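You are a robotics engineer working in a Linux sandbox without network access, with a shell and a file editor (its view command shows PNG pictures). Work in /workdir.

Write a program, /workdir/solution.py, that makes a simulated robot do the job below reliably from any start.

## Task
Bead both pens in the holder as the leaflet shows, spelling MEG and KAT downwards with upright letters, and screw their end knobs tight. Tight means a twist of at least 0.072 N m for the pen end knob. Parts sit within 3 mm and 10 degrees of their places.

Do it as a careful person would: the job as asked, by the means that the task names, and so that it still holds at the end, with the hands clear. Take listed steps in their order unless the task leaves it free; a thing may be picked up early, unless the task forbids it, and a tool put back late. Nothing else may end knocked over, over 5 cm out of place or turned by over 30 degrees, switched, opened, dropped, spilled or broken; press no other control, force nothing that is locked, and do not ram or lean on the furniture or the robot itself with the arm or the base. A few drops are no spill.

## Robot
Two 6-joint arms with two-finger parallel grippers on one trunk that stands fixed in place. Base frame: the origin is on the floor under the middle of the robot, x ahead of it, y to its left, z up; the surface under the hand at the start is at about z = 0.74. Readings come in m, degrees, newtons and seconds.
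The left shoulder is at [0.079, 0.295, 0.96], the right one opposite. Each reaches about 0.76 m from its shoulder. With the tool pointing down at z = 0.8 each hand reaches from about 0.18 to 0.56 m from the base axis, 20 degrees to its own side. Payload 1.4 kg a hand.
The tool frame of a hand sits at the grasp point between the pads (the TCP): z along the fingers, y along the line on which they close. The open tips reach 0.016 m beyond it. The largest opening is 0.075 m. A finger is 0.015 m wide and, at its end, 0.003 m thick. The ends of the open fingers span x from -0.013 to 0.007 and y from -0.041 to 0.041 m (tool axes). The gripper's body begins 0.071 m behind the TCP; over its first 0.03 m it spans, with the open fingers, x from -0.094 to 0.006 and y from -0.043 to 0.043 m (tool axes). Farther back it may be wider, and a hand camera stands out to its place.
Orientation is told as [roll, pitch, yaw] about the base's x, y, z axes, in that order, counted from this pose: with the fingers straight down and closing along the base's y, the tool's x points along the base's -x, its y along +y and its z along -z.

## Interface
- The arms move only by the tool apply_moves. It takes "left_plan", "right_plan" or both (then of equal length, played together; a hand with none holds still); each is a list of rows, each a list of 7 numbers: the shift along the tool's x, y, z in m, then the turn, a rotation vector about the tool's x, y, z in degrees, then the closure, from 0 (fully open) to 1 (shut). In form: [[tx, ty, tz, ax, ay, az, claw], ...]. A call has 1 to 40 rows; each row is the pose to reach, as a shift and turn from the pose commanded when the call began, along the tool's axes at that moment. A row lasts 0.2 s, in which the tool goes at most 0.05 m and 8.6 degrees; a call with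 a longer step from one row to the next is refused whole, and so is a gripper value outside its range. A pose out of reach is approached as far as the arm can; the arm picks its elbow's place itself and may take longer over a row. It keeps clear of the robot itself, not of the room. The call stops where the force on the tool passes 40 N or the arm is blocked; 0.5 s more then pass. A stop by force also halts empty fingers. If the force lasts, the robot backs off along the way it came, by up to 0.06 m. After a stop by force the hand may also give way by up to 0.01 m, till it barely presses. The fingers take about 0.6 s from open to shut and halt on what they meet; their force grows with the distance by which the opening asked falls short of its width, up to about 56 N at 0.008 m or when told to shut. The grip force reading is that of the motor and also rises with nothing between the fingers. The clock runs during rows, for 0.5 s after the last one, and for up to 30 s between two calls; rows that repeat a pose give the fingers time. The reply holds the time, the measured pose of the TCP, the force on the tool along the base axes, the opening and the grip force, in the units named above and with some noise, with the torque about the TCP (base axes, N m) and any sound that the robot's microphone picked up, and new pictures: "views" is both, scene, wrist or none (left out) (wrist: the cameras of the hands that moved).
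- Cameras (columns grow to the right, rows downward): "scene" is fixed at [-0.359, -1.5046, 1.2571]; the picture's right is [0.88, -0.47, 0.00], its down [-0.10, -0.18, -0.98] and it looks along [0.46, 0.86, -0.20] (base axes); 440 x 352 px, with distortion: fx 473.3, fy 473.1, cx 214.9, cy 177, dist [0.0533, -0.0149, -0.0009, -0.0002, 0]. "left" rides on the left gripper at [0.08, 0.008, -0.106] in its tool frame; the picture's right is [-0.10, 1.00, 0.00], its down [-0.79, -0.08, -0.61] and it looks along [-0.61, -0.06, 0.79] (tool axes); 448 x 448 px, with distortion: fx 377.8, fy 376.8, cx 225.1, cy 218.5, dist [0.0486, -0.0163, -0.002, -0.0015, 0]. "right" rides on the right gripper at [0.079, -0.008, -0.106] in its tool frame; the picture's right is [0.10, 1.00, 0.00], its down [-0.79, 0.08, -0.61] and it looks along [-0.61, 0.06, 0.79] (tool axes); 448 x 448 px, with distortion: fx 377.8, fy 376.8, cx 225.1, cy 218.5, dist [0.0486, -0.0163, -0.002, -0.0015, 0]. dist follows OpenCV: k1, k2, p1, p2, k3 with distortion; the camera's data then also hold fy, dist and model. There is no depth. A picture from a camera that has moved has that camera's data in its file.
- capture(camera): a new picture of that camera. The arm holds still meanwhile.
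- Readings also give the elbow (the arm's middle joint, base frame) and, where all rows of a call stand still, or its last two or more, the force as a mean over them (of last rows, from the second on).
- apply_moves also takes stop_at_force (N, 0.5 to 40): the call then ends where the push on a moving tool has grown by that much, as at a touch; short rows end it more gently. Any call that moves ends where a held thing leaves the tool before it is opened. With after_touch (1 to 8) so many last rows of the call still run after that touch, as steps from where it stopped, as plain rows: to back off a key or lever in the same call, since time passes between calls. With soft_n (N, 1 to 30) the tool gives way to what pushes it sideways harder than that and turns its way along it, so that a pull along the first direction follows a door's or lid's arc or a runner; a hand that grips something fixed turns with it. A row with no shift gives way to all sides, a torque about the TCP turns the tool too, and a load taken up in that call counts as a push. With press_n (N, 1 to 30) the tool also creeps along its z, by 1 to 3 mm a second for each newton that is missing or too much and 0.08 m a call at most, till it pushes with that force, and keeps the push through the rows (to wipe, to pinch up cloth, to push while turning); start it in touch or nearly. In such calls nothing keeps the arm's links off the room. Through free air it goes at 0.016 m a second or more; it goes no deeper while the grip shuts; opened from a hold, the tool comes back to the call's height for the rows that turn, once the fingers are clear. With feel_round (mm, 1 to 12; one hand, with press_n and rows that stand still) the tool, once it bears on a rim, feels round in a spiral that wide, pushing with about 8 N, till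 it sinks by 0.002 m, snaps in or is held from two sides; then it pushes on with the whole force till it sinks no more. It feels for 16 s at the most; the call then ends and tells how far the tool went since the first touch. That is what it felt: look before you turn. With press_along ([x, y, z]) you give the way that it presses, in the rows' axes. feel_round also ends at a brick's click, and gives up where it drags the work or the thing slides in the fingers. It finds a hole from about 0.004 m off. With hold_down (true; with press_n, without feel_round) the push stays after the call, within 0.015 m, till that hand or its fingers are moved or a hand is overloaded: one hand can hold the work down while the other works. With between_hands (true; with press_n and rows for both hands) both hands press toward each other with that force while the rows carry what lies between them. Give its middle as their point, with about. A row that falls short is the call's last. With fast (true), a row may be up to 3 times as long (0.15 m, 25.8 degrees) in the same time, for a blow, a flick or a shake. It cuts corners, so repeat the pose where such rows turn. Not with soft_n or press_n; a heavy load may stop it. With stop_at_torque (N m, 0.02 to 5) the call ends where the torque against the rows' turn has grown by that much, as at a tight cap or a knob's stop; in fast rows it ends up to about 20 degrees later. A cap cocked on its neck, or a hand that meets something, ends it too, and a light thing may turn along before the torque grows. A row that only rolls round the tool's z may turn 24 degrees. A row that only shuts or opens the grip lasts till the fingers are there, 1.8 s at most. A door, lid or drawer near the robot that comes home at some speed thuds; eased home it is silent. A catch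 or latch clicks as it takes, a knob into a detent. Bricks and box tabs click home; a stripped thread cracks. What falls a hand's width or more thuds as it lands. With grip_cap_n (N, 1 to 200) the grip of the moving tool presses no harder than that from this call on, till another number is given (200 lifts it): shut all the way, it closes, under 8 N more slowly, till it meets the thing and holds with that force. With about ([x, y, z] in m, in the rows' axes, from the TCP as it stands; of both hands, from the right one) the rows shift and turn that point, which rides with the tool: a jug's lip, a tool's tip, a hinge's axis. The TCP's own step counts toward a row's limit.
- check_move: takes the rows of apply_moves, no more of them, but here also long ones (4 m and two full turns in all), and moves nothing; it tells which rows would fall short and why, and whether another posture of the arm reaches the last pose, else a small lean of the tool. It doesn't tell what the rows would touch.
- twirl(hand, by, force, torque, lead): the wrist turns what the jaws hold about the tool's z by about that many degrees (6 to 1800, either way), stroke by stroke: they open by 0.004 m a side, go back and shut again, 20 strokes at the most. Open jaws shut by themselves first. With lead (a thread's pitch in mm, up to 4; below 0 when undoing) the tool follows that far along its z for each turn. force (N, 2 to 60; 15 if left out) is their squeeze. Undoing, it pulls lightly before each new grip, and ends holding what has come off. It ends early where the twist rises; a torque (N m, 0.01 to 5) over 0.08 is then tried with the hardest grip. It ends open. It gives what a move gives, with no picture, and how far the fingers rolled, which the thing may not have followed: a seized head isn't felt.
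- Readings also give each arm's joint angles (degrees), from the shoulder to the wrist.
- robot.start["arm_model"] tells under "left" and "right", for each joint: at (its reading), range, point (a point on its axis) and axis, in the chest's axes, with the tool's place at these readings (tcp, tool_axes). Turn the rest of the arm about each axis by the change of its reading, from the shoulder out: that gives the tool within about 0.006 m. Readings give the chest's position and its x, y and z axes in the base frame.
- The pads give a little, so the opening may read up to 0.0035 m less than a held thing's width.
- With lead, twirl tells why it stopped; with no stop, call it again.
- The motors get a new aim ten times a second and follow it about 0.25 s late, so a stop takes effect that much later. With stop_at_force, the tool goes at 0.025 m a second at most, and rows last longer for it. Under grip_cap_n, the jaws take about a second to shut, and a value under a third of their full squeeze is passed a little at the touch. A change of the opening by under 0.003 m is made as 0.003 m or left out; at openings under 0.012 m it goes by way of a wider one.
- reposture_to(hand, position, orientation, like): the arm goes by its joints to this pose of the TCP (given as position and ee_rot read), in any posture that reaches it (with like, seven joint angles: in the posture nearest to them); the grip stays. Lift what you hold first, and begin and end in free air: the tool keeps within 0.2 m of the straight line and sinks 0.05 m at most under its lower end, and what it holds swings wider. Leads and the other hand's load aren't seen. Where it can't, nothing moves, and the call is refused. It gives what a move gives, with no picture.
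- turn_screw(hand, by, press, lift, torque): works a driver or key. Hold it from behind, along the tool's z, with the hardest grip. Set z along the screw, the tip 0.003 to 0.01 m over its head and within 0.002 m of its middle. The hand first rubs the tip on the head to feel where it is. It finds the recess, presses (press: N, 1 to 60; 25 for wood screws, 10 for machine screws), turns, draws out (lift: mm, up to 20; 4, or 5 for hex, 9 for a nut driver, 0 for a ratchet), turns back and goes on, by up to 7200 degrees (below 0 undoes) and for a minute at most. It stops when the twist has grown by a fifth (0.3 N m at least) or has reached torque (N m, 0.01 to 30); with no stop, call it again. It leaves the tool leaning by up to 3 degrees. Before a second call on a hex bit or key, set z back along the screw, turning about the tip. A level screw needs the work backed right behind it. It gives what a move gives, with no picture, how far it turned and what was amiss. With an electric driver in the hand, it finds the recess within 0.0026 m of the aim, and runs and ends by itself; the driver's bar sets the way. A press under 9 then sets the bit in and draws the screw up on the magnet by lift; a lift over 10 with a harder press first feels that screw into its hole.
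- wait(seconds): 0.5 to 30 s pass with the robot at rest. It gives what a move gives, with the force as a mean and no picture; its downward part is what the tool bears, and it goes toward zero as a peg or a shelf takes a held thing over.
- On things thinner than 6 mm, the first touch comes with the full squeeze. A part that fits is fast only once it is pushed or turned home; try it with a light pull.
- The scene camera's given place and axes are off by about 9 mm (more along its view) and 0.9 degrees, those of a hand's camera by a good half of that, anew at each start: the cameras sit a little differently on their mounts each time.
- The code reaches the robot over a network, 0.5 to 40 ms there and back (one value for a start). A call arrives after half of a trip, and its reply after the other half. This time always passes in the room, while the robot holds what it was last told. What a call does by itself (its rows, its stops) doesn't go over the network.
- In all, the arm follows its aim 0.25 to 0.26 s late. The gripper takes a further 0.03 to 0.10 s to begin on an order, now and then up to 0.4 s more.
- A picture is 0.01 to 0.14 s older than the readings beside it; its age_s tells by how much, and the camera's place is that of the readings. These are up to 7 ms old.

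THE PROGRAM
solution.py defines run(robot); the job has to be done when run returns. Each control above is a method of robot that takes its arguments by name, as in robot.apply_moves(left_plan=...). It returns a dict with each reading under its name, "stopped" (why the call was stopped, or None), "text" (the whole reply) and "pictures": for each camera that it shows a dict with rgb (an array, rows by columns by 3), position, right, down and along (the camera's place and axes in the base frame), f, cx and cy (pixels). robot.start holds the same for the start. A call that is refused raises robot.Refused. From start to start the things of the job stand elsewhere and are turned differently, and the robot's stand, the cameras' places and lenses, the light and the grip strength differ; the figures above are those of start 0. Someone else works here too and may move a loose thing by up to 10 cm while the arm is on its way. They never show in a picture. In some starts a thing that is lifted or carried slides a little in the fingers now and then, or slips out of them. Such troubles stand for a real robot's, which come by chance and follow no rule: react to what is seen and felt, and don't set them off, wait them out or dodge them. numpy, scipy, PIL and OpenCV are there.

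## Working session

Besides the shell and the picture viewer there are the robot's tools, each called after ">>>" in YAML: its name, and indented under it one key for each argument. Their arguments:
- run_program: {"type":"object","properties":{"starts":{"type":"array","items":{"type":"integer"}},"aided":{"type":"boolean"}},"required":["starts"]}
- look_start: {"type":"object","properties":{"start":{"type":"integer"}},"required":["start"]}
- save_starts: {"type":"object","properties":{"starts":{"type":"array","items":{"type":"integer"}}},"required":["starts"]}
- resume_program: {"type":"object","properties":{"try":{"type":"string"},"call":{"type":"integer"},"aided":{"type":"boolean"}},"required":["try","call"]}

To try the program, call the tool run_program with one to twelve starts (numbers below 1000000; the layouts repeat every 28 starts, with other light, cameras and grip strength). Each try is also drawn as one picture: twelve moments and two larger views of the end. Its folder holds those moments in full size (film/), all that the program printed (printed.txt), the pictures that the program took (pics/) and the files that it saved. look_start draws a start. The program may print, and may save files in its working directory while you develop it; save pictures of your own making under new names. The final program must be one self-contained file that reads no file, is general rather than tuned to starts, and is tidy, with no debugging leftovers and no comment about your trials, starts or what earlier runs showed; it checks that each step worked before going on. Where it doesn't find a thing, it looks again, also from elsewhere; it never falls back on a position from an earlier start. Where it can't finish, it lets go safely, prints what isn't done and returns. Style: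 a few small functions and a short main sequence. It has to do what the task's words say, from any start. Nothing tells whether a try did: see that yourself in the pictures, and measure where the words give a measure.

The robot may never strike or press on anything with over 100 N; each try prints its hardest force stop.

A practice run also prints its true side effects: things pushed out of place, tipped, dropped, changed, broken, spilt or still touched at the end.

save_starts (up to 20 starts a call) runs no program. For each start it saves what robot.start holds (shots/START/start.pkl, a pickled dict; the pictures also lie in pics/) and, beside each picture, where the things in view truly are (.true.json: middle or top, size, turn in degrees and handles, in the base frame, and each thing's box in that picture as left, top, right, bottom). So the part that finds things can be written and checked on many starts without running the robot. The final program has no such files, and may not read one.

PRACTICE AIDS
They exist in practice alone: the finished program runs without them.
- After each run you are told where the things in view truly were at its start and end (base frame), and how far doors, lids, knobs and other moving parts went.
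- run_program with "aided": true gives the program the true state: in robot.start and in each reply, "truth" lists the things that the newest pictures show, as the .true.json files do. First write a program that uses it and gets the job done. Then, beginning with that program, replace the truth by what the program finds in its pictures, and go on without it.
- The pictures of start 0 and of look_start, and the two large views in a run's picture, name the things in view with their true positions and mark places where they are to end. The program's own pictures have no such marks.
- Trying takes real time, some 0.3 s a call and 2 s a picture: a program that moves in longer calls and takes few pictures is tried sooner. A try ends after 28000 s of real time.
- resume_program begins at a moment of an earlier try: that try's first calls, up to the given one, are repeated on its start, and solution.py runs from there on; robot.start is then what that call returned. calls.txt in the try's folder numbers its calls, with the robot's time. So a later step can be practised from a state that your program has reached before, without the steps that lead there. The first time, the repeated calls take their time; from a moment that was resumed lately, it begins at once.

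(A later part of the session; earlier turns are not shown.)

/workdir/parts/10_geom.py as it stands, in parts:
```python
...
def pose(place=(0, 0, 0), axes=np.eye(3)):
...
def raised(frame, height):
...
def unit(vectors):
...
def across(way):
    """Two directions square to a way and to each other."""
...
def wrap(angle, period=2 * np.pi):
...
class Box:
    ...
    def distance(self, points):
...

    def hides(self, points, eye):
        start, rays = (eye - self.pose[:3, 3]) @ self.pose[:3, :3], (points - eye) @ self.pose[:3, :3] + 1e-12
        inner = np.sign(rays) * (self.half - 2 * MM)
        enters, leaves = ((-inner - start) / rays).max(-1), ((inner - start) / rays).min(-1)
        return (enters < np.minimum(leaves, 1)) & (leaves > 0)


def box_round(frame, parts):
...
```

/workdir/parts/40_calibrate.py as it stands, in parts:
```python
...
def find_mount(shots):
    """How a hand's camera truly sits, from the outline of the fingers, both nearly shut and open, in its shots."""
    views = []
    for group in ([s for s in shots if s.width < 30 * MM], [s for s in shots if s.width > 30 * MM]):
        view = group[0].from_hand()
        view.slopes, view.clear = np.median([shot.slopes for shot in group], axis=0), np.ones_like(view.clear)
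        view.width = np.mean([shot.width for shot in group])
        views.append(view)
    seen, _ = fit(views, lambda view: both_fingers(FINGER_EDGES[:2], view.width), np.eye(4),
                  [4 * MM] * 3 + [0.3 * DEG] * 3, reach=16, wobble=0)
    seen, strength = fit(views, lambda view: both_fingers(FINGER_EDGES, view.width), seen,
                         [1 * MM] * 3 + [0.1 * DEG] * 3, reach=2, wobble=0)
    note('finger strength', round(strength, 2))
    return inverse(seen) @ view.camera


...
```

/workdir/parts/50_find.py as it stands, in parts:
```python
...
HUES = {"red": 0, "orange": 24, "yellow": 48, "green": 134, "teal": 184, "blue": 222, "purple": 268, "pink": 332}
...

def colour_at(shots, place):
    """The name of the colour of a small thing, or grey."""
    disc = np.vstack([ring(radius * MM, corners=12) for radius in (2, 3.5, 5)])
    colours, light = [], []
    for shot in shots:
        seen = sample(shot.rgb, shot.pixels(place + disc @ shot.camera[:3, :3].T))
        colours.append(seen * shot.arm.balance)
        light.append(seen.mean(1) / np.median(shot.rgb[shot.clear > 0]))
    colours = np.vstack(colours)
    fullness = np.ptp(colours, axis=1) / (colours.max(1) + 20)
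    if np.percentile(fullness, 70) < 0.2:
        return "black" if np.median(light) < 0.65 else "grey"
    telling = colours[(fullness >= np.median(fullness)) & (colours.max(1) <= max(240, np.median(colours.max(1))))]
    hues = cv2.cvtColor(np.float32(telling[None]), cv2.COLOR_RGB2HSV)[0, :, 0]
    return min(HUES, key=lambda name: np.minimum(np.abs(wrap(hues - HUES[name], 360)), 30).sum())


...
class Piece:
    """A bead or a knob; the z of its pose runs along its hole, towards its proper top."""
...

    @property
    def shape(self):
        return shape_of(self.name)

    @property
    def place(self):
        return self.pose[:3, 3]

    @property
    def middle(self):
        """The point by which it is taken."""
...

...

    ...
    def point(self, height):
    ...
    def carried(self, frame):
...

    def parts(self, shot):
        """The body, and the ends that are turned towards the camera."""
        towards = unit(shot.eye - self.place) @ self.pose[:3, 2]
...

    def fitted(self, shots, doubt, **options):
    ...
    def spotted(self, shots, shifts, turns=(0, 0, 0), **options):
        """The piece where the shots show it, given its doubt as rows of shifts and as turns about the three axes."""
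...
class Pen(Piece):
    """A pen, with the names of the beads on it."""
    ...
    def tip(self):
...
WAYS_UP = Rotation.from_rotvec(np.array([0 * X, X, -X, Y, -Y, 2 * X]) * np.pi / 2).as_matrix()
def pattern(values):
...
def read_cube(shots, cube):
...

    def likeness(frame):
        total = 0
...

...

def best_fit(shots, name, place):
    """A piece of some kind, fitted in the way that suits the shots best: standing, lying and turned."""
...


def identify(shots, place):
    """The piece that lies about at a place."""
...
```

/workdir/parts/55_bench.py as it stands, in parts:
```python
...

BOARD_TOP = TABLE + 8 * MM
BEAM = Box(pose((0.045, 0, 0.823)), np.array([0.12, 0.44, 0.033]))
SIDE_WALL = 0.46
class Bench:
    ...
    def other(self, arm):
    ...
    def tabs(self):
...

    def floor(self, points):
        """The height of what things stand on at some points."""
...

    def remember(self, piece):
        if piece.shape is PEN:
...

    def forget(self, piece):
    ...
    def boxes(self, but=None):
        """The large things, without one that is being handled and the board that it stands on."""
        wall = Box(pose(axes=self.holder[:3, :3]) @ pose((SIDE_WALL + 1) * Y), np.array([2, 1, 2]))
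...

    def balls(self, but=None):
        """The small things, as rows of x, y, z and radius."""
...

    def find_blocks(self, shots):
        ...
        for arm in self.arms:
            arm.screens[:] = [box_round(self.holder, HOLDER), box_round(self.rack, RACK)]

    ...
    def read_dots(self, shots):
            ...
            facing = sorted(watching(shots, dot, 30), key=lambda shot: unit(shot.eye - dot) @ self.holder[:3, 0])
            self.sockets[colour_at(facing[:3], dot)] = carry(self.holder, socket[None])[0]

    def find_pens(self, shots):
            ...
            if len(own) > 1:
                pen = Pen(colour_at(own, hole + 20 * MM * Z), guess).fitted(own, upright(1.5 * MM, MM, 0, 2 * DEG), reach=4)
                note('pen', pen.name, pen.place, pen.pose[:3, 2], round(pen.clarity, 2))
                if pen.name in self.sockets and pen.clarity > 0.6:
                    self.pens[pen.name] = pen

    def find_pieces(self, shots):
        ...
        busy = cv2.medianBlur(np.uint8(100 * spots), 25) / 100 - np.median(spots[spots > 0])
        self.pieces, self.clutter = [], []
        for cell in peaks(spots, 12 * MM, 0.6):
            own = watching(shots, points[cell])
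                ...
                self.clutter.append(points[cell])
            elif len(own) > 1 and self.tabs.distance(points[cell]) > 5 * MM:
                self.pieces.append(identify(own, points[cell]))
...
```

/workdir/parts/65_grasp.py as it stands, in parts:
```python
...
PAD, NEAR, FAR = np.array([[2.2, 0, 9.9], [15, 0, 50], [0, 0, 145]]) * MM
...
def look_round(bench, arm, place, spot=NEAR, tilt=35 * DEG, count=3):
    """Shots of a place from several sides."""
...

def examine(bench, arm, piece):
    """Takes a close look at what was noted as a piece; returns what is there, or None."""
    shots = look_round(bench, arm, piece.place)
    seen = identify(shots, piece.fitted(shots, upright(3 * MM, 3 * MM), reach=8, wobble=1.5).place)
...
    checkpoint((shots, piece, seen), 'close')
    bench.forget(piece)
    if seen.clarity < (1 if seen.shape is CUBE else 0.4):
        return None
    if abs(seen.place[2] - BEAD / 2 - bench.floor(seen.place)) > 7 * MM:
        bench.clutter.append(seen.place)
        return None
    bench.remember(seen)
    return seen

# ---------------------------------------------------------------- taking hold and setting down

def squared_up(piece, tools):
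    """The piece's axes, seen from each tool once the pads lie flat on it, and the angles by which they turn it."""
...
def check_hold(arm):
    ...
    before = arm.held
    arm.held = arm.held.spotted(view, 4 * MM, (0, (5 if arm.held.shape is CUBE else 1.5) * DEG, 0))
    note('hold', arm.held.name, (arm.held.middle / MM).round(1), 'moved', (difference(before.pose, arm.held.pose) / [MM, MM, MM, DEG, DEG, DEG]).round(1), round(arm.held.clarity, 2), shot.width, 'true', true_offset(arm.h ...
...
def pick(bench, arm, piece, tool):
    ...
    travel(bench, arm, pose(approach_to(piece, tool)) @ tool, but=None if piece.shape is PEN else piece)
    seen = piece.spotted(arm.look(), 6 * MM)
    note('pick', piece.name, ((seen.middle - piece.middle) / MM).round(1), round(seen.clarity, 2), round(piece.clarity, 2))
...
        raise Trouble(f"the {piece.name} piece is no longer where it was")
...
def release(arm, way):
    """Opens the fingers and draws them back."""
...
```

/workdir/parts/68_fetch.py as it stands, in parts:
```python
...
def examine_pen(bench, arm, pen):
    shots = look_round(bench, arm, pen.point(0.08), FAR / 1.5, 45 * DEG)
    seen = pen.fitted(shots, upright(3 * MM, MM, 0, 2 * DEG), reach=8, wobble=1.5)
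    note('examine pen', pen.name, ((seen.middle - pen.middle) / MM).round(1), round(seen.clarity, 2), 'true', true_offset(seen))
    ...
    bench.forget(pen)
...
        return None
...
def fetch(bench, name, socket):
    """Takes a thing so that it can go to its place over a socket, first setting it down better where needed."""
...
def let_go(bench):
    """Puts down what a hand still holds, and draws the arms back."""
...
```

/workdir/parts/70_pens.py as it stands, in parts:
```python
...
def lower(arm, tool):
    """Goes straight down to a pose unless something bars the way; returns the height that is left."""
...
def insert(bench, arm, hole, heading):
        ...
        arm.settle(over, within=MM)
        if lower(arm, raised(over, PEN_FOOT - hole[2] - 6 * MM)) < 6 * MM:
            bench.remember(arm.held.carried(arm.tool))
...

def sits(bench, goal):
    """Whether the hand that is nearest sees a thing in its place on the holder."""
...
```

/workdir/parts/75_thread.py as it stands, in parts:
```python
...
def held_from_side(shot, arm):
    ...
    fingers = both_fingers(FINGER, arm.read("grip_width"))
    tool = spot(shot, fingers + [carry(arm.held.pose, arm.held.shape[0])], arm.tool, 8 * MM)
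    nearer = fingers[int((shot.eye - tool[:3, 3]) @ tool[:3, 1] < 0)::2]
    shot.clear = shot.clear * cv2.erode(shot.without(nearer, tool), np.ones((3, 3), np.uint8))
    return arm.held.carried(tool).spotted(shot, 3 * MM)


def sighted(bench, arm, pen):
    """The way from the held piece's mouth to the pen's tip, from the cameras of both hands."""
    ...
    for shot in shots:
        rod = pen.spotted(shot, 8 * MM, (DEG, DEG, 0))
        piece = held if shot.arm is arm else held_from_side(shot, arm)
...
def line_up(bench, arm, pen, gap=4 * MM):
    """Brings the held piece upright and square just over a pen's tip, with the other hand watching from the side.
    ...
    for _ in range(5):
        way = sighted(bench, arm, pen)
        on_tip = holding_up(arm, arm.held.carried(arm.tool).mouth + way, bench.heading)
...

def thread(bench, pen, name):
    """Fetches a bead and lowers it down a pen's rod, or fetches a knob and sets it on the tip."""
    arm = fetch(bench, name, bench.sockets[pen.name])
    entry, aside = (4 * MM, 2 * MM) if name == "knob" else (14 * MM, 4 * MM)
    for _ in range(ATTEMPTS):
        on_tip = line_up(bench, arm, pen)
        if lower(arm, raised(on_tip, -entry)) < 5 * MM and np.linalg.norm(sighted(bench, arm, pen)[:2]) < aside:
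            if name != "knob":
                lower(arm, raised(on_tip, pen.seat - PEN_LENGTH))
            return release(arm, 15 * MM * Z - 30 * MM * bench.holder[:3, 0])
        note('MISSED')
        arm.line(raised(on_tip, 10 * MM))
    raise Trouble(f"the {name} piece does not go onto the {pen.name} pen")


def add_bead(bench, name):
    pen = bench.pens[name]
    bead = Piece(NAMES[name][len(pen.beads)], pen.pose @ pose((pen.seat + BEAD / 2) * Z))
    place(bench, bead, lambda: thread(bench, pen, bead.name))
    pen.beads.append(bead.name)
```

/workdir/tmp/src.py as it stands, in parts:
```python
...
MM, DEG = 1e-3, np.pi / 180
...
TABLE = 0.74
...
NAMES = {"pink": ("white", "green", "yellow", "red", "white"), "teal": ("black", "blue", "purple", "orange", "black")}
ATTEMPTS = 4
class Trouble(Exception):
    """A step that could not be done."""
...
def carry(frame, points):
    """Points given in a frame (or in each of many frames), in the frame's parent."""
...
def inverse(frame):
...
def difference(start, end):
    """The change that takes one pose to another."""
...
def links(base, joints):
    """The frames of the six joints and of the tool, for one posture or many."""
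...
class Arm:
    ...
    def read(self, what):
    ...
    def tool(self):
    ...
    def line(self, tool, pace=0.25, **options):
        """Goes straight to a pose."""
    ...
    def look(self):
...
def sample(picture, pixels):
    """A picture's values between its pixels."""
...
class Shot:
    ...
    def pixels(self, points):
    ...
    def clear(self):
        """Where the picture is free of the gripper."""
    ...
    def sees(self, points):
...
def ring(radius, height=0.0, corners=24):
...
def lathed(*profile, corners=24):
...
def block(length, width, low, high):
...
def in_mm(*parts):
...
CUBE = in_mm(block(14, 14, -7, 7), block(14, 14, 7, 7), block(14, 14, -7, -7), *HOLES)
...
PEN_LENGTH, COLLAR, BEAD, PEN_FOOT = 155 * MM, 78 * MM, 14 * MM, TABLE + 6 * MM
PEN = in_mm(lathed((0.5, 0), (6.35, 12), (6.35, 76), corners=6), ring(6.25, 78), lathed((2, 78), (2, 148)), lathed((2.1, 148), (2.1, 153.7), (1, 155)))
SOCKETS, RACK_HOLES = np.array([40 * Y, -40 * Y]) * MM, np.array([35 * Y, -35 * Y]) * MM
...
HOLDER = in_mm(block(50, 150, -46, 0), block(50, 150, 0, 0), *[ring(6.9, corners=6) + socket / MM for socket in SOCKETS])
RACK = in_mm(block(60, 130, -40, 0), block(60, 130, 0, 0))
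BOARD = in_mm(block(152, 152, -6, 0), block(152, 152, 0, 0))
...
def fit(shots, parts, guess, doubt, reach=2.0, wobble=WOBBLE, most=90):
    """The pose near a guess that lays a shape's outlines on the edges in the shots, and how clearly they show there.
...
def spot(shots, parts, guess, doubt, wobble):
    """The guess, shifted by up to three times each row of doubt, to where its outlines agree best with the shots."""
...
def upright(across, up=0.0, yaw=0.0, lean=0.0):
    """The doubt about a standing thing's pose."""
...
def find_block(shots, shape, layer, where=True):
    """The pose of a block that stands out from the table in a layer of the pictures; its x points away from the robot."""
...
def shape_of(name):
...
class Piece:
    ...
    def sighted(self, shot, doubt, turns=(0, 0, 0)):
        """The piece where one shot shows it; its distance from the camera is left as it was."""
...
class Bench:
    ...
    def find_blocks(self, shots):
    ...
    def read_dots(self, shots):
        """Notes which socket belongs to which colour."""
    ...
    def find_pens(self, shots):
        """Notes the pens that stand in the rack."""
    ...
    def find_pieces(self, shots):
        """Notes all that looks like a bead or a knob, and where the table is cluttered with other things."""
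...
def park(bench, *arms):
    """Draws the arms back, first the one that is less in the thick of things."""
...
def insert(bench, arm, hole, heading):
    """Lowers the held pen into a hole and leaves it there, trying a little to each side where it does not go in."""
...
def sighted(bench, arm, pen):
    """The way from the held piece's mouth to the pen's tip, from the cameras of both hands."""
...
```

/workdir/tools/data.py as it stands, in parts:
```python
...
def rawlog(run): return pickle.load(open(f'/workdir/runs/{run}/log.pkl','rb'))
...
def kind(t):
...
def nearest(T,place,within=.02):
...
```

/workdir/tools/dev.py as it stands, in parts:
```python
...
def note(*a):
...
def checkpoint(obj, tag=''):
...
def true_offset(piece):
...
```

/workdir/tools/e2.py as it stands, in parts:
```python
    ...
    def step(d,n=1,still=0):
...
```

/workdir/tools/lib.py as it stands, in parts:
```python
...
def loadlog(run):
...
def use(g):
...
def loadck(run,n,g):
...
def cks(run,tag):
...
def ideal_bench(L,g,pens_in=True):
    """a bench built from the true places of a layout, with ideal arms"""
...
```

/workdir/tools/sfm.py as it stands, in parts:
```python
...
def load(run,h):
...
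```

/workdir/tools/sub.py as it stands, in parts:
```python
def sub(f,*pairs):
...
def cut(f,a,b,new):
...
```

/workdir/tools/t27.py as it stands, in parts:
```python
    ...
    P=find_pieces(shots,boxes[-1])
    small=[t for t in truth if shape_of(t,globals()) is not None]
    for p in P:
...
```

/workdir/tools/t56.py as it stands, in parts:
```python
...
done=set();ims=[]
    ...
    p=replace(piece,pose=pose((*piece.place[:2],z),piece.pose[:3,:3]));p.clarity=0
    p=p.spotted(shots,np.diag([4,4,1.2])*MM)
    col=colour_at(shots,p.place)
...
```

View /workdir/tmp/a.png

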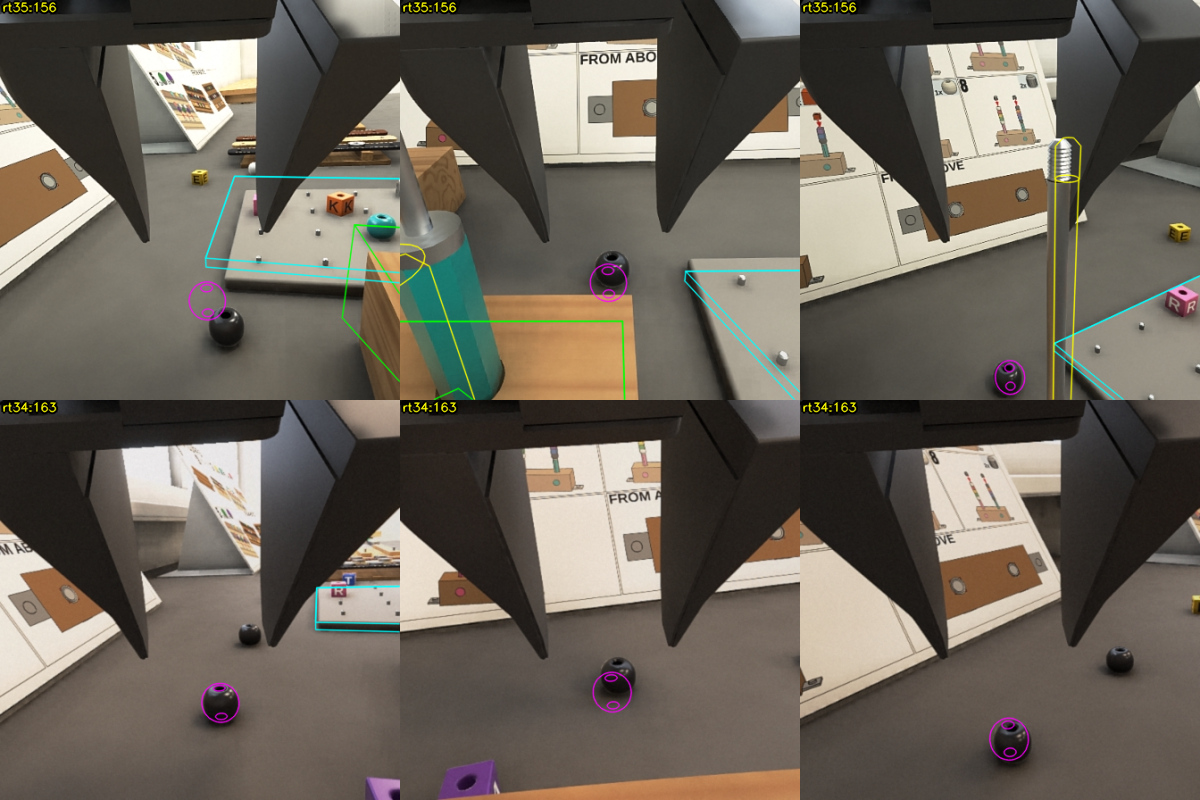

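```bash
cd /workdir; cat > tools/t61.py <<'EOF'
import sys,time; sys.path.insert(0,'/workdir/tools')
from data import *
use(globals())
for a in sys.argv[1:]:
    run,c=a.split(':');c=int(c);shots,piece,seen=loadck(run,c,globals());L=rawlog(run);n=shots[0].arm.name
    for s,i in zip(shots,(c-4,c-2,c)):
        r=L[i][2]
        print(a,i,'FK-told',(difference(links(s.arm.base,s.motors)[-1],s.told)*[1e3,1e3,1e3,57,57,57]).round(1),'tool',s.tool[:3,3],'eye',s.eye,r[n+'_force'],r[n+'_moment'])
        if i==c-4: print(r['truth'][0],r['text'][:600])
EOF
python3 tools/t61.py 024_start35:156 024_start34:163 | cut -c1-400
```

```text
024_start35:156 152 FK-told [ 0.2 -0.1  0.4 -0.  -0.1  0.1] tool [0.5888 0.0889 0.7996] eye [0.5633 0.2039 0.8486] [1.3, -0.2, 1.3] [0.02, 0.0, -0.02]
{'name': 'pink pen', 'centre': [0.506, 0.19, 0.823], 'size': [0.011, 0.013, 0.155], 'yaw': -90.0, 'tilt': 1, 'foot_top_z': [0.746, 0.901]} t: 233.5
left_position: [0.5891, 0.0935, 0.7963]
left_ee_rot: [-1.3, -27.8, -73.4]
left_force: [1.3, -0.2, 1.3]
left_mean force: [1.74, 0.24, 1.21]
left_moment: [0.02, 0.0, -0.02]
left_grip_width: 0.0452
left_grasp_force: 0.1
left_joint angles: [17.9, 76.7, 0.0, 23.8, 64.1, 66.6, -52.7]
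left_elbow: [0.3239, 0.2152, 1.021]
right_position: [0.2029, -0.296, 1.0628]
right_ee_rot: [1.0, -16.7, 0.9]
right_force: [-0.6, 0.4, -0.3]
right_mean force: [-0.35, 0.33, -0.94]
right_moment: [-0.03, 0.0, 0.01]
right_grip_width: 0.0084
right_grasp_force: 0.0
right_joint angles: [0.4, -29.1, 0.0, 105.7, 86.7, 8
024_start35:156 154 FK-told [ 0.1 -0.1 -0.3  0.  -0.   0. ] tool [0.5829 0.0777 0.7931] eye [0.4709 0.0733 0.854 ] [4.2, -2.7, -0.5] [0.04, 0.05, -0.03]
024_start35:156 156 FK-told [ 0.3  0.1 -0.1  0.   0.   0.1] tool [0.5675 0.089  0.8647] eye [0.4626 0.1436 0.9125] [-3.6, 1.8, -0.5] [-0.01, -0.02, 0.05]
024_start34:163 159 FK-told [-0.1  0.1  0.1  0.   0.   0. ] tool [0.6175 0.0307 0.7929] eye [0.5812 0.1403 0.8234] [-10.9, 3.4, 0.5] [0.03, -0.08, 0.03]
{'name': 'pink pen', 'centre': [0.505, 0.04, 0.823], 'size': [0.011, 0.013, 0.155], 'yaw': -90.0, 'tilt': 0, 'foot_top_z': [0.746, 0.901]} t: 246.8
left_position: [0.6192, 0.0291, 0.8023]
left_ee_rot: [-1.0, -41.4, -61.9]
left_force: [-10.9, 3.4, 0.5]
left_mean force: [-11.19, 3.98, -0.03]
left_moment: [0.03, -0.08, 0.03]
left_grip_width: 0.0452
left_grasp_force: 0.0
left_joint angles: [21.0, 72.2, 0.0, 36.7, 38.0, 63.5, -33.3]
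left_elbow: [0.3131, 0.2031, 1.0409]
right_position: [0.2059, -0.2927, 1.0581]
right_ee_rot: [1.5, -16.1, 0.5]
right_force: [0.7, 0.5, 0.4]
right_mean force: [0.89, 0.04, -0.01]
right_moment: [0.0, -0.05, -0.04]
right_grip_width: 0.0449
right_grasp_force: 0.1
right_joint angles: [1.1, -28.5, 0.0, 106.6, 85
024_start34:163 161 FK-told [-0.   0.2  0.1  0.1 -0.   0. ] tool [0.6035 0.005  0.7883] eye [0.4922 0.0088 0.8312] [-32.8, 20.0, -4.1] [-0.02, -0.06, 0.0]
024_start34:163 163 FK-told [ 0.1  0.5 -0.4 -0.  -0.   0. ] tool [0.6102 0.0122 0.8065] eye [0.5267 0.0886 0.8447] [0.0, 0.3, 1.2] [-0.01, 0.02, -0.06]
```

```bash
cd /workdir; cat > tools/t61.py <<'EOF'
import sys,time; sys.path.insert(0,'/workdir/tools')
from data import *
use(globals())
ims=[]
for a in sys.argv[1:]:
    run,c=a.split(':');c=int(c);shots,piece,seen=loadck(run,c,globals())
    st=[x for x in cks(run,'step') if x<=int(c)][-1];b,_=loadck(run,st,globals())
    for s in shots:
        P=[];Q=[]
        for p in b.pieces:
            if not s.sees(p.place+ring(6*MM,corners=4)).all() or np.linalg.norm(p.place-s.eye)>.4: continue
            p.clarity=0;q=p.sighted(s,6*MM)
            if q.clarity>.45: P.append(p.place);Q.append(s.pixels(q.place));print('   ',p.name,round(np.linalg.norm(p.place-s.eye),2),s.pixels(p.place).round(),(Q[-1]-s.pixels(p.place)).round(),round(q.clarity,2))
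        print(a,(s.motors/DEG).round())
EOF
python3 tools/t61.py 024_start35:156 024_start34:163 | cut -c1-400; python3 tools/calls.py 024_start35 150 157 | cut -c1-200; grep -n "left \[\|calibration" runs/024_start35/notes.txt runs/024_start34/notes.txt| cut -c1-200
```

```text
    yellow 0.39 [233. 267.] [-10. -18.] 0.68
    orange 0.28 [ 79. 235.] [-12. -16.] 0.78
    teal 0.25 [ 35. 211.] [-14. -18.] 0.76
    black 0.16 [215. 111.] [-22. -30.] 0.58
024_start35:156 [-18.  77. -66. -26. -23. -53.]
    black 0.16 [214. 131.] [-4. 16.] 0.68
024_start35:156 [-24.  77. -66. -28.  13.  27.]
    yellow 0.39 [ 21. 187.] [ 2. -0.] 0.76
    pink 0.28 [ 18. 110.] [2. 0.] 0.85
    black 0.22 [212.  25.] [3. 0.] 0.73
024_start35:156 [-22.  51. -30. -48.   1.  -2.]
    black 0.25 [169. 184.] [-1.  0.] 0.52
    black 0.16 [201. 109.] [-1. -1.] 0.62
024_start34:163 [-21.  72. -53. -52. -26. -33.]
    black 0.16 [210. 121.] [-7. 17.] 0.51
024_start34:163 [-32.  80. -69. -42.  20.  35.]
    black 0.23 [ 93. 158.] [-4. -2.] 0.53
    black 0.16 [213.  68.] [-4. -3.] 0.68
024_start34:163 [-27.  66. -44. -60.  -5.  -4.]
150 apply_moves right 15 [0.215, -0.101, -0.395, 26.995, 33.213, 39.515, 0.9] {} stopped None pos [0.2028, -0.2958, 1.0627] J [0.5, -29.3, 105.8, 86.6, 88.8, -0.5] F [0.1, -0.3, -1.3] w 0.0084
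151 apply_moves left 17 [-0.325, -0.201, 0.334, 27.014, -13.472, 66.99, 0.4] {} stopped None pos [0.5894, 0.0934, 0.7965] J [17.9, 76.7, 23.7, 64.1, 66.6, -52.6] F [0.5, 0.6, 2.6] w 0.0452
152 apply_moves left 1 [0.0, 0.0, 0.0, 0.0, 0.0, 0.0, 0.4] {'views': 'wrist'} stopped None pos [0.5891, 0.0935, 0.7963] J [17.9, 76.7, 23.8, 64.1, 66.6, -52.7] F [1.3, -0.2, 1.3] w 0.0452
153 apply_moves left 22 [-0.006, -0.007, 0.004, -37.056, 5.735, -70.859, 0.4] {} stopped None pos [0.5816, 0.0847, 0.7901] J [24.3, 77.0, 24.1, 61.5, 103.3, 27.4] F [-8.0, 3.6, 1.2] w 0.0452
154 apply_moves left 1 [0.0, 0.0, 0.0, 0.0, 0.0, 0.0, 0.4] {'views': 'wrist'} stopped None pos [0.5818, 0.0848, 0.7908] J [24.3, 76.9, 24.0, 61.6, 103.3, 27.4] F [4.2, -2.7, -0.5] w 0.0452
155 apply_moves left 15 [-0.013, 0.016, -0.067, 13.761, -6.214, 26.408, 0.4] {} stopped None pos [0.5678, 0.0953, 0.8604] J [22.3, 51.1, 60.0, 41.5, 90.6, -2.1] F [-9.4, 3.5, 0.2] w 0.0452
156 apply_moves left 1 [0.0, 0.0, 0.0, 0.0, 0.0, 0.0, 0.4] {'views': 'wrist'} stopped None pos [0.5681, 0.0955, 0.8603] J [22.3, 51.1, 59.9, 41.5, 90.6, -2.1] F [-3.6, 1.8, -0.5] w 0.0452
157 apply_moves left 10 [0.02, -0.004, 0.089, -24.688, 1.406, -41.828, 0.627] {} stopped None pos [0.5924, 0.0829, 0.7796] J [26.0, 78.7, 24.0, 59.8, 113.7, 45.8] F [2.8, -0.4, -1.4] w 0.028
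runs/024_start35/notes.txt:3:[64] calibration 1669 2788 0.139 play 0.64
runs/024_start35/notes.txt:4:[64] left [-0.2041 -0.4135 -0.163  -2.6879 -0.8784  2.1939] [0.     0.0234 0.0009 0.0148 0.0169 0.0001] [  76.8855   10.2812 -101.2771]
runs/024_start35/notes.txt:95:[150] travel left [0.589 0.09  0.797] gap 5
runs/024_start35/notes.txt:96:[152] travel left [0.585 0.077 0.798] gap 5
runs/024_start35/notes.txt:102:[174] travel left [0.2  0.3  1.06] gap 2
runs/024_start34/notes.txt:3:[64] calibration 1575 2559 0.123 play 0.62
runs/024_start34/notes.txt:4:[64] left [-0.0768  0.2442 -0.0029  2.2578 -1.287  -5.3021] [ 0.      0.0206  0.0036  0.0159  0.0168 -0.0001] [ 68.5811   8.9563 -97.3774]
```

```bash
cd /workdir; python3 - <<'EOF'
import sys; sys.path.insert(0,'tools')
from data import *
use(globals())
T=pickle.load(open('tmp/truths.pkl','rb'))
print({t['name']:t['size'] for t in T[0]})
d=[]
for L in range(28):
    b=ideal_bench(L,globals())
    P=np.array([p.place for p in b.pieces]);q=carry(inverse(b.holder),P)
    d.append((L,len(P),np.linalg.norm(q[:,:2],axis=1).max().round(2),q[:,0].min().round(2),q[:,0].max().round(2),q[:,1].min().round(2),q[:,1].max().round(2)))
d=np.array(d);print(d[:,1:].max(0),d[:,1:].min(0))
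EOF
for r in runs/024_*; do grep -B1 -A0 "\] pick" $r/notes.txt | grep "grasp" | head -0; python3 - $r <<'EOF'
import sys,re
L=open(sys.argv[1]+'/notes.txt').read().split('\n');g=None
for i,l in enumerate(L):
    if '  grasp' in l: g=l
    if '] pick' in l:
        v=re.search(r'lean \[(.*)\]',g).group(1).split()
        if float(v[3])>3: print(sys.argv[1][-2:],g[:80],'|',[x for x in L[i:i+3] if 'hold' in x or 'TROUBLE' in x][0][-135:])
EOF
done
```

```text
{'pink pen': [0.011, 0.013, 0.155], 'white round bead': [0.017, 0.017, 0.014], 'yellow letter bead': [0.014, 0.014, 0.014], 'red letter bead': [0.014, 0.014, 0.014], 'teal pen': [0.011, 0.013, 0.155], 'black round bead': [0.017, 0.017, 0.014], 'purple letter bead': [0.014, 0.014, 0.014], 'orange letter bead': [0.014, 0.014, 0.014], 'pen end knob': [0.014, 0.014, 0.016], 'pen rack': [0.06, 0.13, 0.04], 'brown leather cuff': [0.204, 0.024, 0.007], 'beige leather cuff': [0.204, 0.024, 0.007], 'cuff rest': [0.12, 0.17, 0.016], 'black leather cuff': [0.204, 0.024, 0.007], 'pen leaflet': [0.42, 0.193, 0.265], 'blue letter bead': [0.014, 0.014, 0.014], 'teal round bead': [0.017, 0.017, 0.014], 'green letter bead': [0.014, 0.014, 0.014], 'bead peg board': [0.152, 0.152, 0.012], 'pink letter bead': [0.014, 0.014, 0.014]}
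[14.    0.39 -0.11  0.24 -0.28  0.2 ] [12.    0.28 -0.26  0.11 -0.34 -0.09]
28 [313]   grasp right green 6.9 h/t/r/twist/lean [-21.  40. -15.  10.  39.] |  green [2.  0.6 8.9] moved [-1.5  0.6 -1.2 -0.   4.7  0. ] 1.07 0.0132 true (array([-6., -3.,  0.]), 'yaw', -123.0, 58, 'tilt', 11, 11)
28 [375]   grasp right blue 9.8 h/t/r/twist/lean [ 20.  45. -15.  22.  42.] | old blue [2.3 0.2 8.9] moved [-1.5  0.2 -1.2  0.   2.   0. ] 1.02 0.0128 true (array([-1., -2., -1.]), 'yaw', 99.0, 99, 'tilt', 12, 11)
36 [337]   grasp right purple 5.0 h/t/r/twist/lean [87. 40.  0. 10. 40.] | ple [ 3.2 -0.1 11.2] moved [ 0.8 -0.1  0.6 -0.  -0.8 -0. ] 1.05 0.0129 true (array([  8., -14.,   1.]), 'yaw', -90.0, -3, 'tilt', 1, 1)
```

```bash
cd /workdir; cat > tools/ed.py <<'EOF'
from sub import *
sub('40_calibrate.py',"seen, strength = fit(","seen, clarity = fit(","round(strength, 2)","round(clarity, 2)")
cut('50_find.py',"    def likeness(frame):","def best_fit(",'''    places = [cube.sighted(shot, MM).place for shot in shots]

    def likeness(way_up):
        total = 0
        for (axes, expected), (shot, place) in product(faces, zip(shots, places)):
            face = pose(place, cube.pose[:3, :3] @ way_up @ axes)
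            points = carry(face, np.dstack([np.full_like(up, 7), along, up]) * MM)
            width = unit(shot.eye - place) @ face[:3, 0] / np.linalg.norm(shot.eye - place)
            if width > 0.8 and shot.sees(points).all():
                total += width ** 2 * pattern(sample(shot.lab, shot.pixels(points))[..., 0]) @ expected
        return total

    cube_likeness = sorted(round(likeness(w)) for w in WAYS_UP); note('  read', cube.name, cube_likeness[-3:]) if len(shots) < 4 else 0
    return replace(cube, pose=cube.pose @ pose(axes=max(WAYS_UP, key=likeness)))


''')
sub('50_find.py','''    def parts(self, shot):
        stack =''','''    def seated(self, name, level):
        """A bead at some level on the pen, or a knob at the top before it is screwed home."""
        return Piece(name, self.pose @ pose((COLLAR + (level + 0.5) * BEAD + 3 * MM * (name == "knob")) * Z))

    def parts(self, shot):
        stack =''')
cut('55_bench.py',"    def floor(self, points):","    def remember(",'''    @property
    def blocks(self):
        """The boxes on which a small thing may stand."""
        return [box_round(self.holder, HOLDER), box_round(self.rack, RACK), box_round(raised(self.board, PEGS), BOARD)]

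    def floor(self, points):
        """The height of what things stand on at some points."""
        return np.max([np.where(box.spans(points), box.top, TABLE) for box in self.blocks], 0)

''')
cut('55_bench.py','        """The large things, without','    def balls(','''        """The large things, without one that is being handled and the block that a small one stands on."""
        wall = Box(pose(axes=self.holder[:3, :3]) @ pose((SIDE_WALL + 1) * Y), np.array([2, 1, 2]))
        blocks = [box for box in self.blocks if but is None or but.shape is PEN or not box.spans(but.place)]
        pens = [box_round(pen.pose, in_mm(block(17, 17, 0, 165))) for pen in self.pens.values() if pen is not but]
        return [BEAM, wall, self.tabs] + blocks + pens

''')
sub('55_bench.py',"BOARD_TOP = TABLE + 8 * MM","PEGS = 2 * MM",
 "arm.screens[:] = [box_round(self.holder, HOLDER), box_round(self.rack, RACK)]","arm.screens[:] = self.blocks[:2]",
 ".fitted(own, upright(1.5 * MM, MM, 0, 2 * DEG), reach=4)",".fitted(own, upright(1.5 * MM, MM, 0, 2 * DEG), reach=4, wobble=1)",
 "pen.clarity > 0.6","pen.clarity > 0.35",
 '''        self.pieces, self.clutter = [], []
''','''        fittings = np.r_[carry(self.holder, SOCKETS), carry(self.rack, RACK_HOLES)]
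        self.pieces, self.clutter = [], []
''',
 "elif len(own) > 1 and self.tabs.distance(points[cell]) > 5 * MM:","elif len(own) > 1 and self.tabs.distance(points[cell]) > 5 * MM and cdist([points[cell]], fittings).min() > BEAD:")
sub('10_geom.py','''    def hides(self''','''    @property
    def top(self):
        return self.pose[2, 3] + self.half[2]

    def spans(self, points):
        """Whether some points lie over or under the box."""
        return self.distance(points * [1, 1, 0] + self.pose[2, 3] * Z) < MM

    def hides(self''')
cut('65_grasp.py',"def examine(","\n\n# ---------------------------------------------------------------- taking hold",'''def examine(bench, arm, piece):
    """Takes a close look at what was noted as a piece; returns what is there, or None."""
    shots = look_round(bench, arm, piece.place)
    resting_at = raised(piece.pose, bench.floor(piece.place) + 6 * MM - piece.place[2])
    seen = identify(shots, replace(piece, pose=resting_at).spotted(shots, np.diag([6, 6, 1.5]) * MM).place)
    note('examine', piece.name, '->', seen.name, seen.place, ((seen.place - piece.place) / MM).round(1), 'up', seen.pose[2, 2].round(1), round(seen.clarity, 2), 'true', true_offset(seen))
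    checkpoint((shots, piece, seen), 'close')
    bench.forget(piece)
    if seen.clarity < (0.4 if seen.stands and seen.shape is not CUBE else 0.55):
        return None
    bench.remember(seen)
    return seen
''')
sub('65_grasp.py',
 "    arm.held = arm.held.spotted(view, 4 * MM, (0, (5 if arm.held.shape is CUBE else 1.5) * DEG, 0))",
 "    sight = unit((arm.held.middle - view.eye) * [1, 0, 1])\n    shifts = np.array([2 * np.cross(sight, Y), 0.7 * sight, 0.2 * Y]) * MM\n    arm.held = arm.held.spotted([view], shifts, (5 if arm.held.shape is CUBE else 1.5) * DEG * Y)",
 "piece.spotted(arm.look(), 6 * MM)","piece.sighted(arm.look(), 1.5 * MM)",
 "if seen.clarity < 0.5 * piece.clarity:","if seen.clarity < 0.45 * piece.clarity:")
sub('68_fetch.py',"    seen = pen.fitted(shots, upright(3 * MM, MM, 0, 2 * DEG), reach=8, wobble=1.5)","    seen = pen.spotted(shots, np.diag([4, 4, 2]) * MM, (2 * DEG, 2 * DEG, 0))",
 "if seen.clarity < 0.6 or colour_at(shots, seen.middle) != pen.name:","if seen.clarity < 0.35 or colour_at(shots, seen.middle, NAMES) != pen.name:")
sub('50_find.py','def colour_at(shots, place):\n    """The name of the colour of a small thing, or grey."""','def colour_at(shots, place, names=HUES):\n    """Which of some colours a small thing has, or black or grey."""',
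 "return min(HUES, key=lambda name: np.minimum(np.abs(wrap(hues - HUES[name], 360)), 30).sum())","return min(names, key=lambda name: np.sqrt(np.abs(wrap(hues - HUES[name], 360))).sum())")
sub('55_bench.py',"colour_at(facing[:3], dot)","colour_at(facing[:3], dot, NAMES)","colour_at(own, hole + 20 * MM * Z)","colour_at(own, hole + 20 * MM * Z, NAMES)")
sub('70_pens.py',"if lower(arm, raised(over, PEN_FOOT - hole[2] - 6 * MM)) < 6 * MM:","if lower(arm, raised(over, PEN_FOOT - hole[2] - 6 * MM)) < 18 * MM:")
cut('70_pens.py',"def sits(",None,'''def inspect(bench, place):
    """Two shots of a place on the holder, by the hand that is nearest."""
    arm = min(bench.arms, key=lambda arm: np.linalg.norm(arm.tool[:3, 3] - place))
    return look_round(bench, arm, place, 1.5 * NEAR, 45 * DEG, count=2)


def stands_in_holder(bench, pen):
    shots = inspect(bench, pen.point(COLLAR + BEAD))
    seen = pen.spotted(shots, np.diag([2, 2, 6]) * MM, (DEG, DEG, 0))
    note('stands', pen.name, ((seen.place - pen.place) / MM).round(1), round(seen.clarity, 2), 'true', true_offset(pen))
    checkpoint((shots, pen, seen), 'stands')
    return seen.clarity > 0.35 and seen.place[2] - pen.place[2] < 5 * MM


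def persist(bench, step, done):
    """Makes attempts at a step until it is seen to be done."""
    for attempt in range(ATTEMPTS):
        try:
            let_go(bench)
            if attempt and done():
                return
            step()
            if done():
                return
            note('NOT SEATED')
        except Trouble as trouble:
            note('TROUBLE', trouble)
            print(f"Trying again, as {trouble}.")
    raise Trouble("a step failed again and again")


def seat_pen(bench, name):
    socket = bench.sockets[name]
    pen = Pen(name, pose((*socket[:2], PEN_FOOT), bench.holder[:3, :3]))
    persist(bench, lambda: insert(bench, fetch(bench, name, socket), socket, bench.heading), lambda: stands_in_holder(bench, pen))
    bench.remember(pen)


''')
sub('75_thread.py',
 "    tool = spot(shot, fingers + [carry(arm.held.pose, arm.held.shape[0])], arm.tool, 8 * MM)",
 "    sideways = across(arm.tool[:3, 3] - shot.eye)\n    tool = spot([shot], fingers + [carry(arm.held.pose, arm.held.shape[0])], arm.tool, 4 * MM * sideways, 0)",
 "    return arm.held.carried(tool).spotted(shot, 3 * MM)",
 "    piece = arm.held.carried(tool)\n    return piece.spotted([shot], np.r_[0.5 * sideways, [2 * unit(piece.place - (tool @ arm.mount)[:3, 3])]] * MM)",
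 "def sighted(bench, arm, pen):","def way_to_tip(bench, arm, pen):","pen.spotted(shot, 8 * MM, (DEG, DEG, 0))","pen.sighted(shot, 4 * MM, (DEG, DEG, 0))",
 "way = sighted(bench","way = way_to_tip(bench")
cut('75_thread.py',"def thread(",None,'''def thread(bench, pen, name):
    """Fetches a bead and lowers it down a pen's rod, or fetches a knob and sets it on the tip."""
    arm = fetch(bench, name, bench.sockets[pen.name])
    entry, aside = (4 * MM, 2 * MM) if name == "knob" else (14 * MM, 4 * MM)
    for _ in range(2):
        on_tip = line_up(bench, arm, pen)
        if lower(arm, raised(on_tip, -entry)) < 5 * MM and np.linalg.norm(way_to_tip(bench, arm, pen)[:2]) < aside:
            park(bench, bench.other(arm))
            if name != "knob":
                lower(arm, raised(on_tip, pen.seat - PEN_LENGTH))
            return release(arm, 15 * MM * Z - 30 * MM * bench.holder[:3, 0])
        note('MISSED')
        arm.line(raised(on_tip, 10 * MM))
    raise Trouble(f"the {name} piece does not go onto the {pen.name} pen")


def is_threaded(bench, pen, name):
    """Whether the next place on a pen shows a piece rather than the bare rod."""
    shots = inspect(bench, pen.point(pen.seat))
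    seen = pen.spotted(shots, np.diag([2, 2, 1.5]) * MM, (DEG, DEG, 0))
    piece = seen.seated(name, len(pen.beads)).spotted(shots, np.diag([0.5, 0.5, 1]) * MM, 5 * DEG * Z)
    bare = fit(shots, [lathed((2 * MM, pen.seat + MM), (2 * MM, min(pen.seat + BEAD, PEN_LENGTH)))], seen.pose, upright(0.3 * MM))[1]
    note('sits', name, ((seen.middle - pen.middle) / MM).round(1), round(seen.clarity, 2), 'piece', round(piece.clarity, 2), 'bare', round(bare, 2), 'true', true_offset(piece))
    checkpoint((shots, pen, name), 'sits')
    return piece.clarity > max(bare, 0.3)


def add_bead(bench, name):
    pen = bench.pens[name]
    bead = NAMES[name][len(pen.beads)]
    persist(bench, lambda: thread(bench, pen, bead), lambda: is_threaded(bench, pen, bead))
    pen.beads.append(bead)


''')
EOF
cd tools && python3 ed.py && cd .. && python3 tools/t56.py 024 | grep -v "^OK" ; sed -i 's/np.diag(\[4,4,1.2\])/np.diag([6,6,1.5])/' tools/t56.py; python3 tools/t56.py 024 | grep -v "^OK"
```

```text
 28 128 None noted white -> white 0.17 [np.float64(0.17), np.float64(0.1)] up 1.0   1.0
 28 141 None noted white -> orange -0.02  up 0.0   0.4
 28 147 None noted white -> orange 0.04  up 0.0   0.4
 28 179 None noted knob -> knob 0.46 [np.float64(0.36), np.float64(0.46)] up 0.0   1.2
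 28 623 None noted white -> knob 0.41 [np.float64(0.32), np.float64(0.41)] up 0.0   1.2
 28 956 None noted white -> knob 0.42 [np.float64(0.35), np.float64(0.42)] up 0.0   1.1
BAD 33 281 white noted white -> knob 0.01 [np.float64(0.01), np.float64(0.01)] up 1.0 [ 14. -12.   0.]  1.2
 36 626 None noted white -> knob 0.47 [np.float64(0.36), np.float64(0.47)] up 0.0   1.1
 36 739 None noted knob -> knob 0.55 [np.float64(0.34), np.float64(0.55)] up 0.0   1.1
 40 187 None noted white -> knob 0.48 [np.float64(0.37), np.float64(0.48)] up 0.0   1.3
 40 326 None noted knob -> orange -0.02  up 0.0   0.4
 28 128 None noted white -> knob 0.2 [np.float64(0.16), np.float64(0.2)] up 0.0   1.1
 28 141 None noted white -> orange -0.02  up 0.0   0.5
 28 147 None noted white -> orange 0.03  up 0.0   0.5
 28 179 None noted knob -> knob 0.42 [np.float64(0.36), np.float64(0.42)] up 0.0   1.2
 28 623 None noted white -> knob 0.41 [np.float64(0.33), np.float64(0.41)] up 0.0   1.2
 28 956 None noted white -> knob 0.42 [np.float64(0.34), np.float64(0.42)] up 0.0   1.2
BAD 33 281 white noted white -> knob 0.01 [np.float64(0.01), np.float64(0.01)] up 1.0 [ 14. -12.   0.]  1.3
 36 626 None noted white -> knob 0.47 [np.float64(0.36), np.float64(0.47)] up 0.0   1.2
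 36 739 None noted knob -> knob 0.55 [np.float64(0.34), np.float64(0.55)] up 0.0   1.2
 40 187 None noted white -> knob 0.48 [np.float64(0.36), np.float64(0.48)] up 0.0   1.3
 40 326 None noted knob -> orange -0.03  up 0.0   0.5
```

```bash
cd /workdir; cat > tools/t62.py <<'EOF'
import sys,time; sys.path.insert(0,'/workdir/tools')
from data import *
use(globals())
N=[]
def note(*a): N.append(a)
for run in sys.argv[1:]:
    c=cks(run,'survey')[0];b,shots=loadck(run,c,globals());t0=time.time();N.clear()
    L=rawlog(run);T=list({(t['name'],tuple(np.round(t['centre'],2))):t for n,k,r in L[:c+1] for t in r.get('truth',[])}.values())
    for a in b.arms: a.screens[:]=[]
    b.holder=find_block(shots,HOLDER,woodness);b.find_blocks(shots);b.sockets={};b.read_dots(shots);b.pens={};b.find_pens(shots);b.find_pieces(shots)
    print(run,[np.array(a[-1][1:]) for a in N if a[0]=='block'],[(a[1],a[-1]) for a in N if a[0]=='pen'],list(b.sockets),round(time.time()-t0))
    hit=[];real=[];fp=[]
    for p in b.pieces:
        t=nearest(T,p.place,.02)
        if t:
            hit.append(id(t));real.append(round(p.clarity,2))
            if kind(t)!=p.name or p.stands!=(t['tilt']<20): print('   BAD',kind(t),t['tilt'],'as',p.name,p.pose[2,2].round(1),round(p.clarity,2))
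        else: fp.append(f'{p.name}{p.place[:2].round(2)}{p.pose[2,2]:.0f}:{p.clarity:.2f}')
    print('   real',np.sort(real)[:4],'missed',[(t['name'],t['centre']) for t in T if shape_of(t,globals()) is not None and id(t) not in hit and 'board' not in t['name']],'\n   FP',' '.join(fp))
EOF
python3 - <<'EOF'
import re
s=open('/workdir/tools/t62.py').read().replace("shape_of(t,globals()) is not None","('bead' in t['name'] or 'knob' in t['name'])")
open('/workdir/tools/t62.py','w').write(s)
EOF
(python3 tools/t62.py 024_start28 024_start29 024_start33 024_start34 012_start55 012_start37 > tmp/o1 2>&1 & python3 tools/t62.py 024_start35 024_start36 024_start40 024_start41 012_start32 012_start38 > tmp/o2 2>&1; wait); cat tmp/o1 tmp/o2 | sed 's/np.float64//g; s/array//g; s/  */ /g' | cut -c1-420
```

```text
Traceback (most recent call last):
 File "/workdir/tools/t62.py", line 10, in <module>
 b.holder=find_block(shots,HOLDER,woodness);b.find_blocks(shots);b.sockets={};b.read_dots(shots);b.pens={};b.find_pens(shots);b.find_pieces(shots)
 ~~~~~~~~~~^^^^^^^^^^^^^^^^^^^^^^^
 File "/workdir/tmp/src.py", line 659, in find_block
 seen = np.minimum(overhead(shots, layer, points), overhead(shots, layer, GRID + (TABLE + 5 * MM) * Z))
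 ~~~~~~~~^^^^^^^^^^^^^^^^^^^^^^
 File "/workdir/tmp/src.py", line 611, in overhead
 values = np.sort([np.where(shot.sees(points), sample(layer(shot), shot.pixels(points)), np.nan) for shot in shots], 0)
 ^^^^^
TypeError: 'int' object is not iterable
Traceback (most recent call last):
 File "/workdir/tools/t62.py", line 10, in <module>
 b.holder=find_block(shots,HOLDER,woodness);b.find_blocks(shots);b.sockets={};b.read_dots(shots);b.pens={};b.find_pens(shots);b.find_pieces(shots)
 ~~~~~~~~~~^^^^^^^^^^^^^^^^^^^^^^^
 File "/workdir/tmp/src.py", line 659, in find_block
 seen = np.minimum(overhead(shots, layer, points), overhead(shots, layer, GRID + (TABLE + 5 * MM) * Z))
 ~~~~~~~~^^^^^^^^^^^^^^^^^^^^^^
 File "/workdir/tmp/src.py", line 611, in overhead
 values = np.sort([np.where(shot.sees(points), sample(layer(shot), shot.pixels(points)), np.nan) for shot in shots], 0)
 ^^^^^
TypeError: 'int' object is not iterable
```

```bash
cd /workdir; python3 - <<'EOF'
s=open('/workdir/tools/t62.py').read()
s=s.replace("b,shots=loadck(run,c,globals());","b,shots=survey_shots(run,c,globals());")
open('/workdir/tools/t62.py','w').write(s)
open('/workdir/tools/data.py','a').write('''
def survey_shots(run,c,g):
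    b,shots=loadck(run,c,g)
    if isinstance(shots,list): return b,shots
    shots=[]
    for n,k,r in loadlog(run)[1:c+1]:
        for a in b.arms:
            if a.name in r.get('pictures',{}): a.reading=r;shots.append(g['Shot'](a,r['pictures'][a.name]))
    return b,shots
''')
EOF
(python3 tools/t62.py 024_start28 024_start29 024_start33 024_start34  > tmp/o1 2>&1 & python3 tools/t62.py 024_start35 024_start36 024_start40 024_start41  > tmp/o2 2>&1; wait); cat tmp/o1 tmp/o2 | sed 's/np.float64//g; s/array//g; s/  */ /g' | cut -c1-420
```

```text
024_start28 [([0.86, 0.68, 0.22]), ([0.82, 0.53, 0.16]), ([0.84, 0.28, 0.41])] [('teal', (0.7)), ('pink', (0.61))] ['pink', 'teal'] 21
 real [0.54 0.54 0.6 0.68] missed [] 
 FP knob[ 0.56 -0.43]0:0.57 yellow[ 0.5 -0.32]0:0.16 orange[ 0.62 -0.47]1:0.32 orange[ 0.51 -0.3 ]0:0.51 orange[ 0.8 -0.46]0:0.05 orange[ 0.69 -0.36]0:0.31 orange[0.81 0.34]0:0.07
024_start29 [([0.87, 0.23, 0.19]), ([0.81, 0.35, 0.11]), ([0.79, 0.35, 0.24])] [('pink', (0.61)), ('teal', (0.58))] ['pink', 'teal'] 20
 BAD knob 90 as knob 1.0 0.44
 real [0.35 0.44 0.7 0.72] missed [] 
 FP knob[ 0.5 -0.48]0:0.55 yellow[ 0.63 -0.37]0:0.27 orange[ 0.63 -0.41]0:0.33 black[ 0.63 -0.33]1:0.24
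024_start33 [([0.24, 0.87, 0.24]), ([0.81, 0.51, 0.21]), ([0.88, 0.32, 0.37])] [('pink', (0.54)), ('teal', (0.6))] ['pink', 'teal'] 20
 BAD pink 0 as pink 0.0 0.31
 BAD green 0 as black 0.0 0.47
 BAD knob 0 as knob 0.0 0.52
 BAD knob 0 as white 0.0 0.57
 real [0.31 0.47 0.52 0.57] missed [] 
 FP knob[ 0.5 -0.48]0:0.54 orange[ 0.63 -0.42]0:0.35 black[ 0.63 -0.33]0:0.30 knob[ 0.64 -0.37]0:0.46
024_start34 [([0.87, 0.22, 0.34]), ([0.82, 0.51, 0.13]), ([0.86, 0.33, 0.28])] [('teal', (0.65)), ('pink', (0.56))] ['pink', 'teal'] 19
 real [0.5 0.56 0.75 0.76] missed [] 
 FP 
024_start35 [([0.87, 0.32, 0.59]), ([0.72, 0.28, 0.12]), ([0.84, 0.26, 0.19])] [('pink', (0.59)), ('teal', (0.63))] ['pink', 'teal'] 19
 real [0.51 0.51 0.76 0.76] missed [] 
 FP orange[ 0.84 -0.44]0:0.21
024_start36 [([0.87, 0.08, 0.23]), ([0.78, 0.51, 0.15]), ([0.85, 0.3 , 0.07])] [('teal', (0.65)), ('pink', (0.57))] ['pink', 'teal'] 20
 BAD knob 0 as knob 0.0 0.51
 real [0.4 0.51 0.72 0.72] missed [] 
 FP knob[ 0.49 -0.48]0:0.47 yellow[ 0.63 -0.37]1:0.35 yellow[ 0.55 -0.52]0:0.17 orange[ 0.63 -0.41]0:0.31
024_start40 [([0.87, 0.27, 0.44]), ([0.69, 0.29, 0.16]), ([0.89, 0.29, 0.46])] [('pink', (0.63)), ('teal', (0.62))] ['pink', 'teal'] 20
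 BAD knob 0 as white 0.0 0.44
 real [0.44 0.46 0.57 0.73] missed [] 
 FP knob[ 0.5 -0.47]0:0.59 yellow[ 0.64 -0.37]1:0.30 orange[ 0.64 -0.41]0:0.31
024_start41 [([0.86, 0.22, 0.26]), ([0.79, 0.52, 0.2 ]), ([0.86, 0.34, 0.23])] [('pink', (0.6)), ('teal', (0.62))] ['pink', 'teal'] 20
 BAD pink 0 as red 0.0 0.36
 BAD yellow 0 as knob 0.0 0.62
 BAD knob 0 as black 0.0 0.45
 BAD white 0 as black 0.0 0.52
 real [0.36 0.45 0.52 0.59] missed [('pen end knob', [0.34, -0.111, 0.748])] 
 FP yellow[ 0.63 -0.36]0:0.34 knob[ 0.49 -0.47]0:0.38 black[ 0.32 -0.11]0:0.50 orange[ 0.63 -0.41]-1:0.26 black[ 0.41 -0.33]0:0.35 black[ 0.42 -0.37]0:0.32 orange[0.51 0.25]-1:0.37
```

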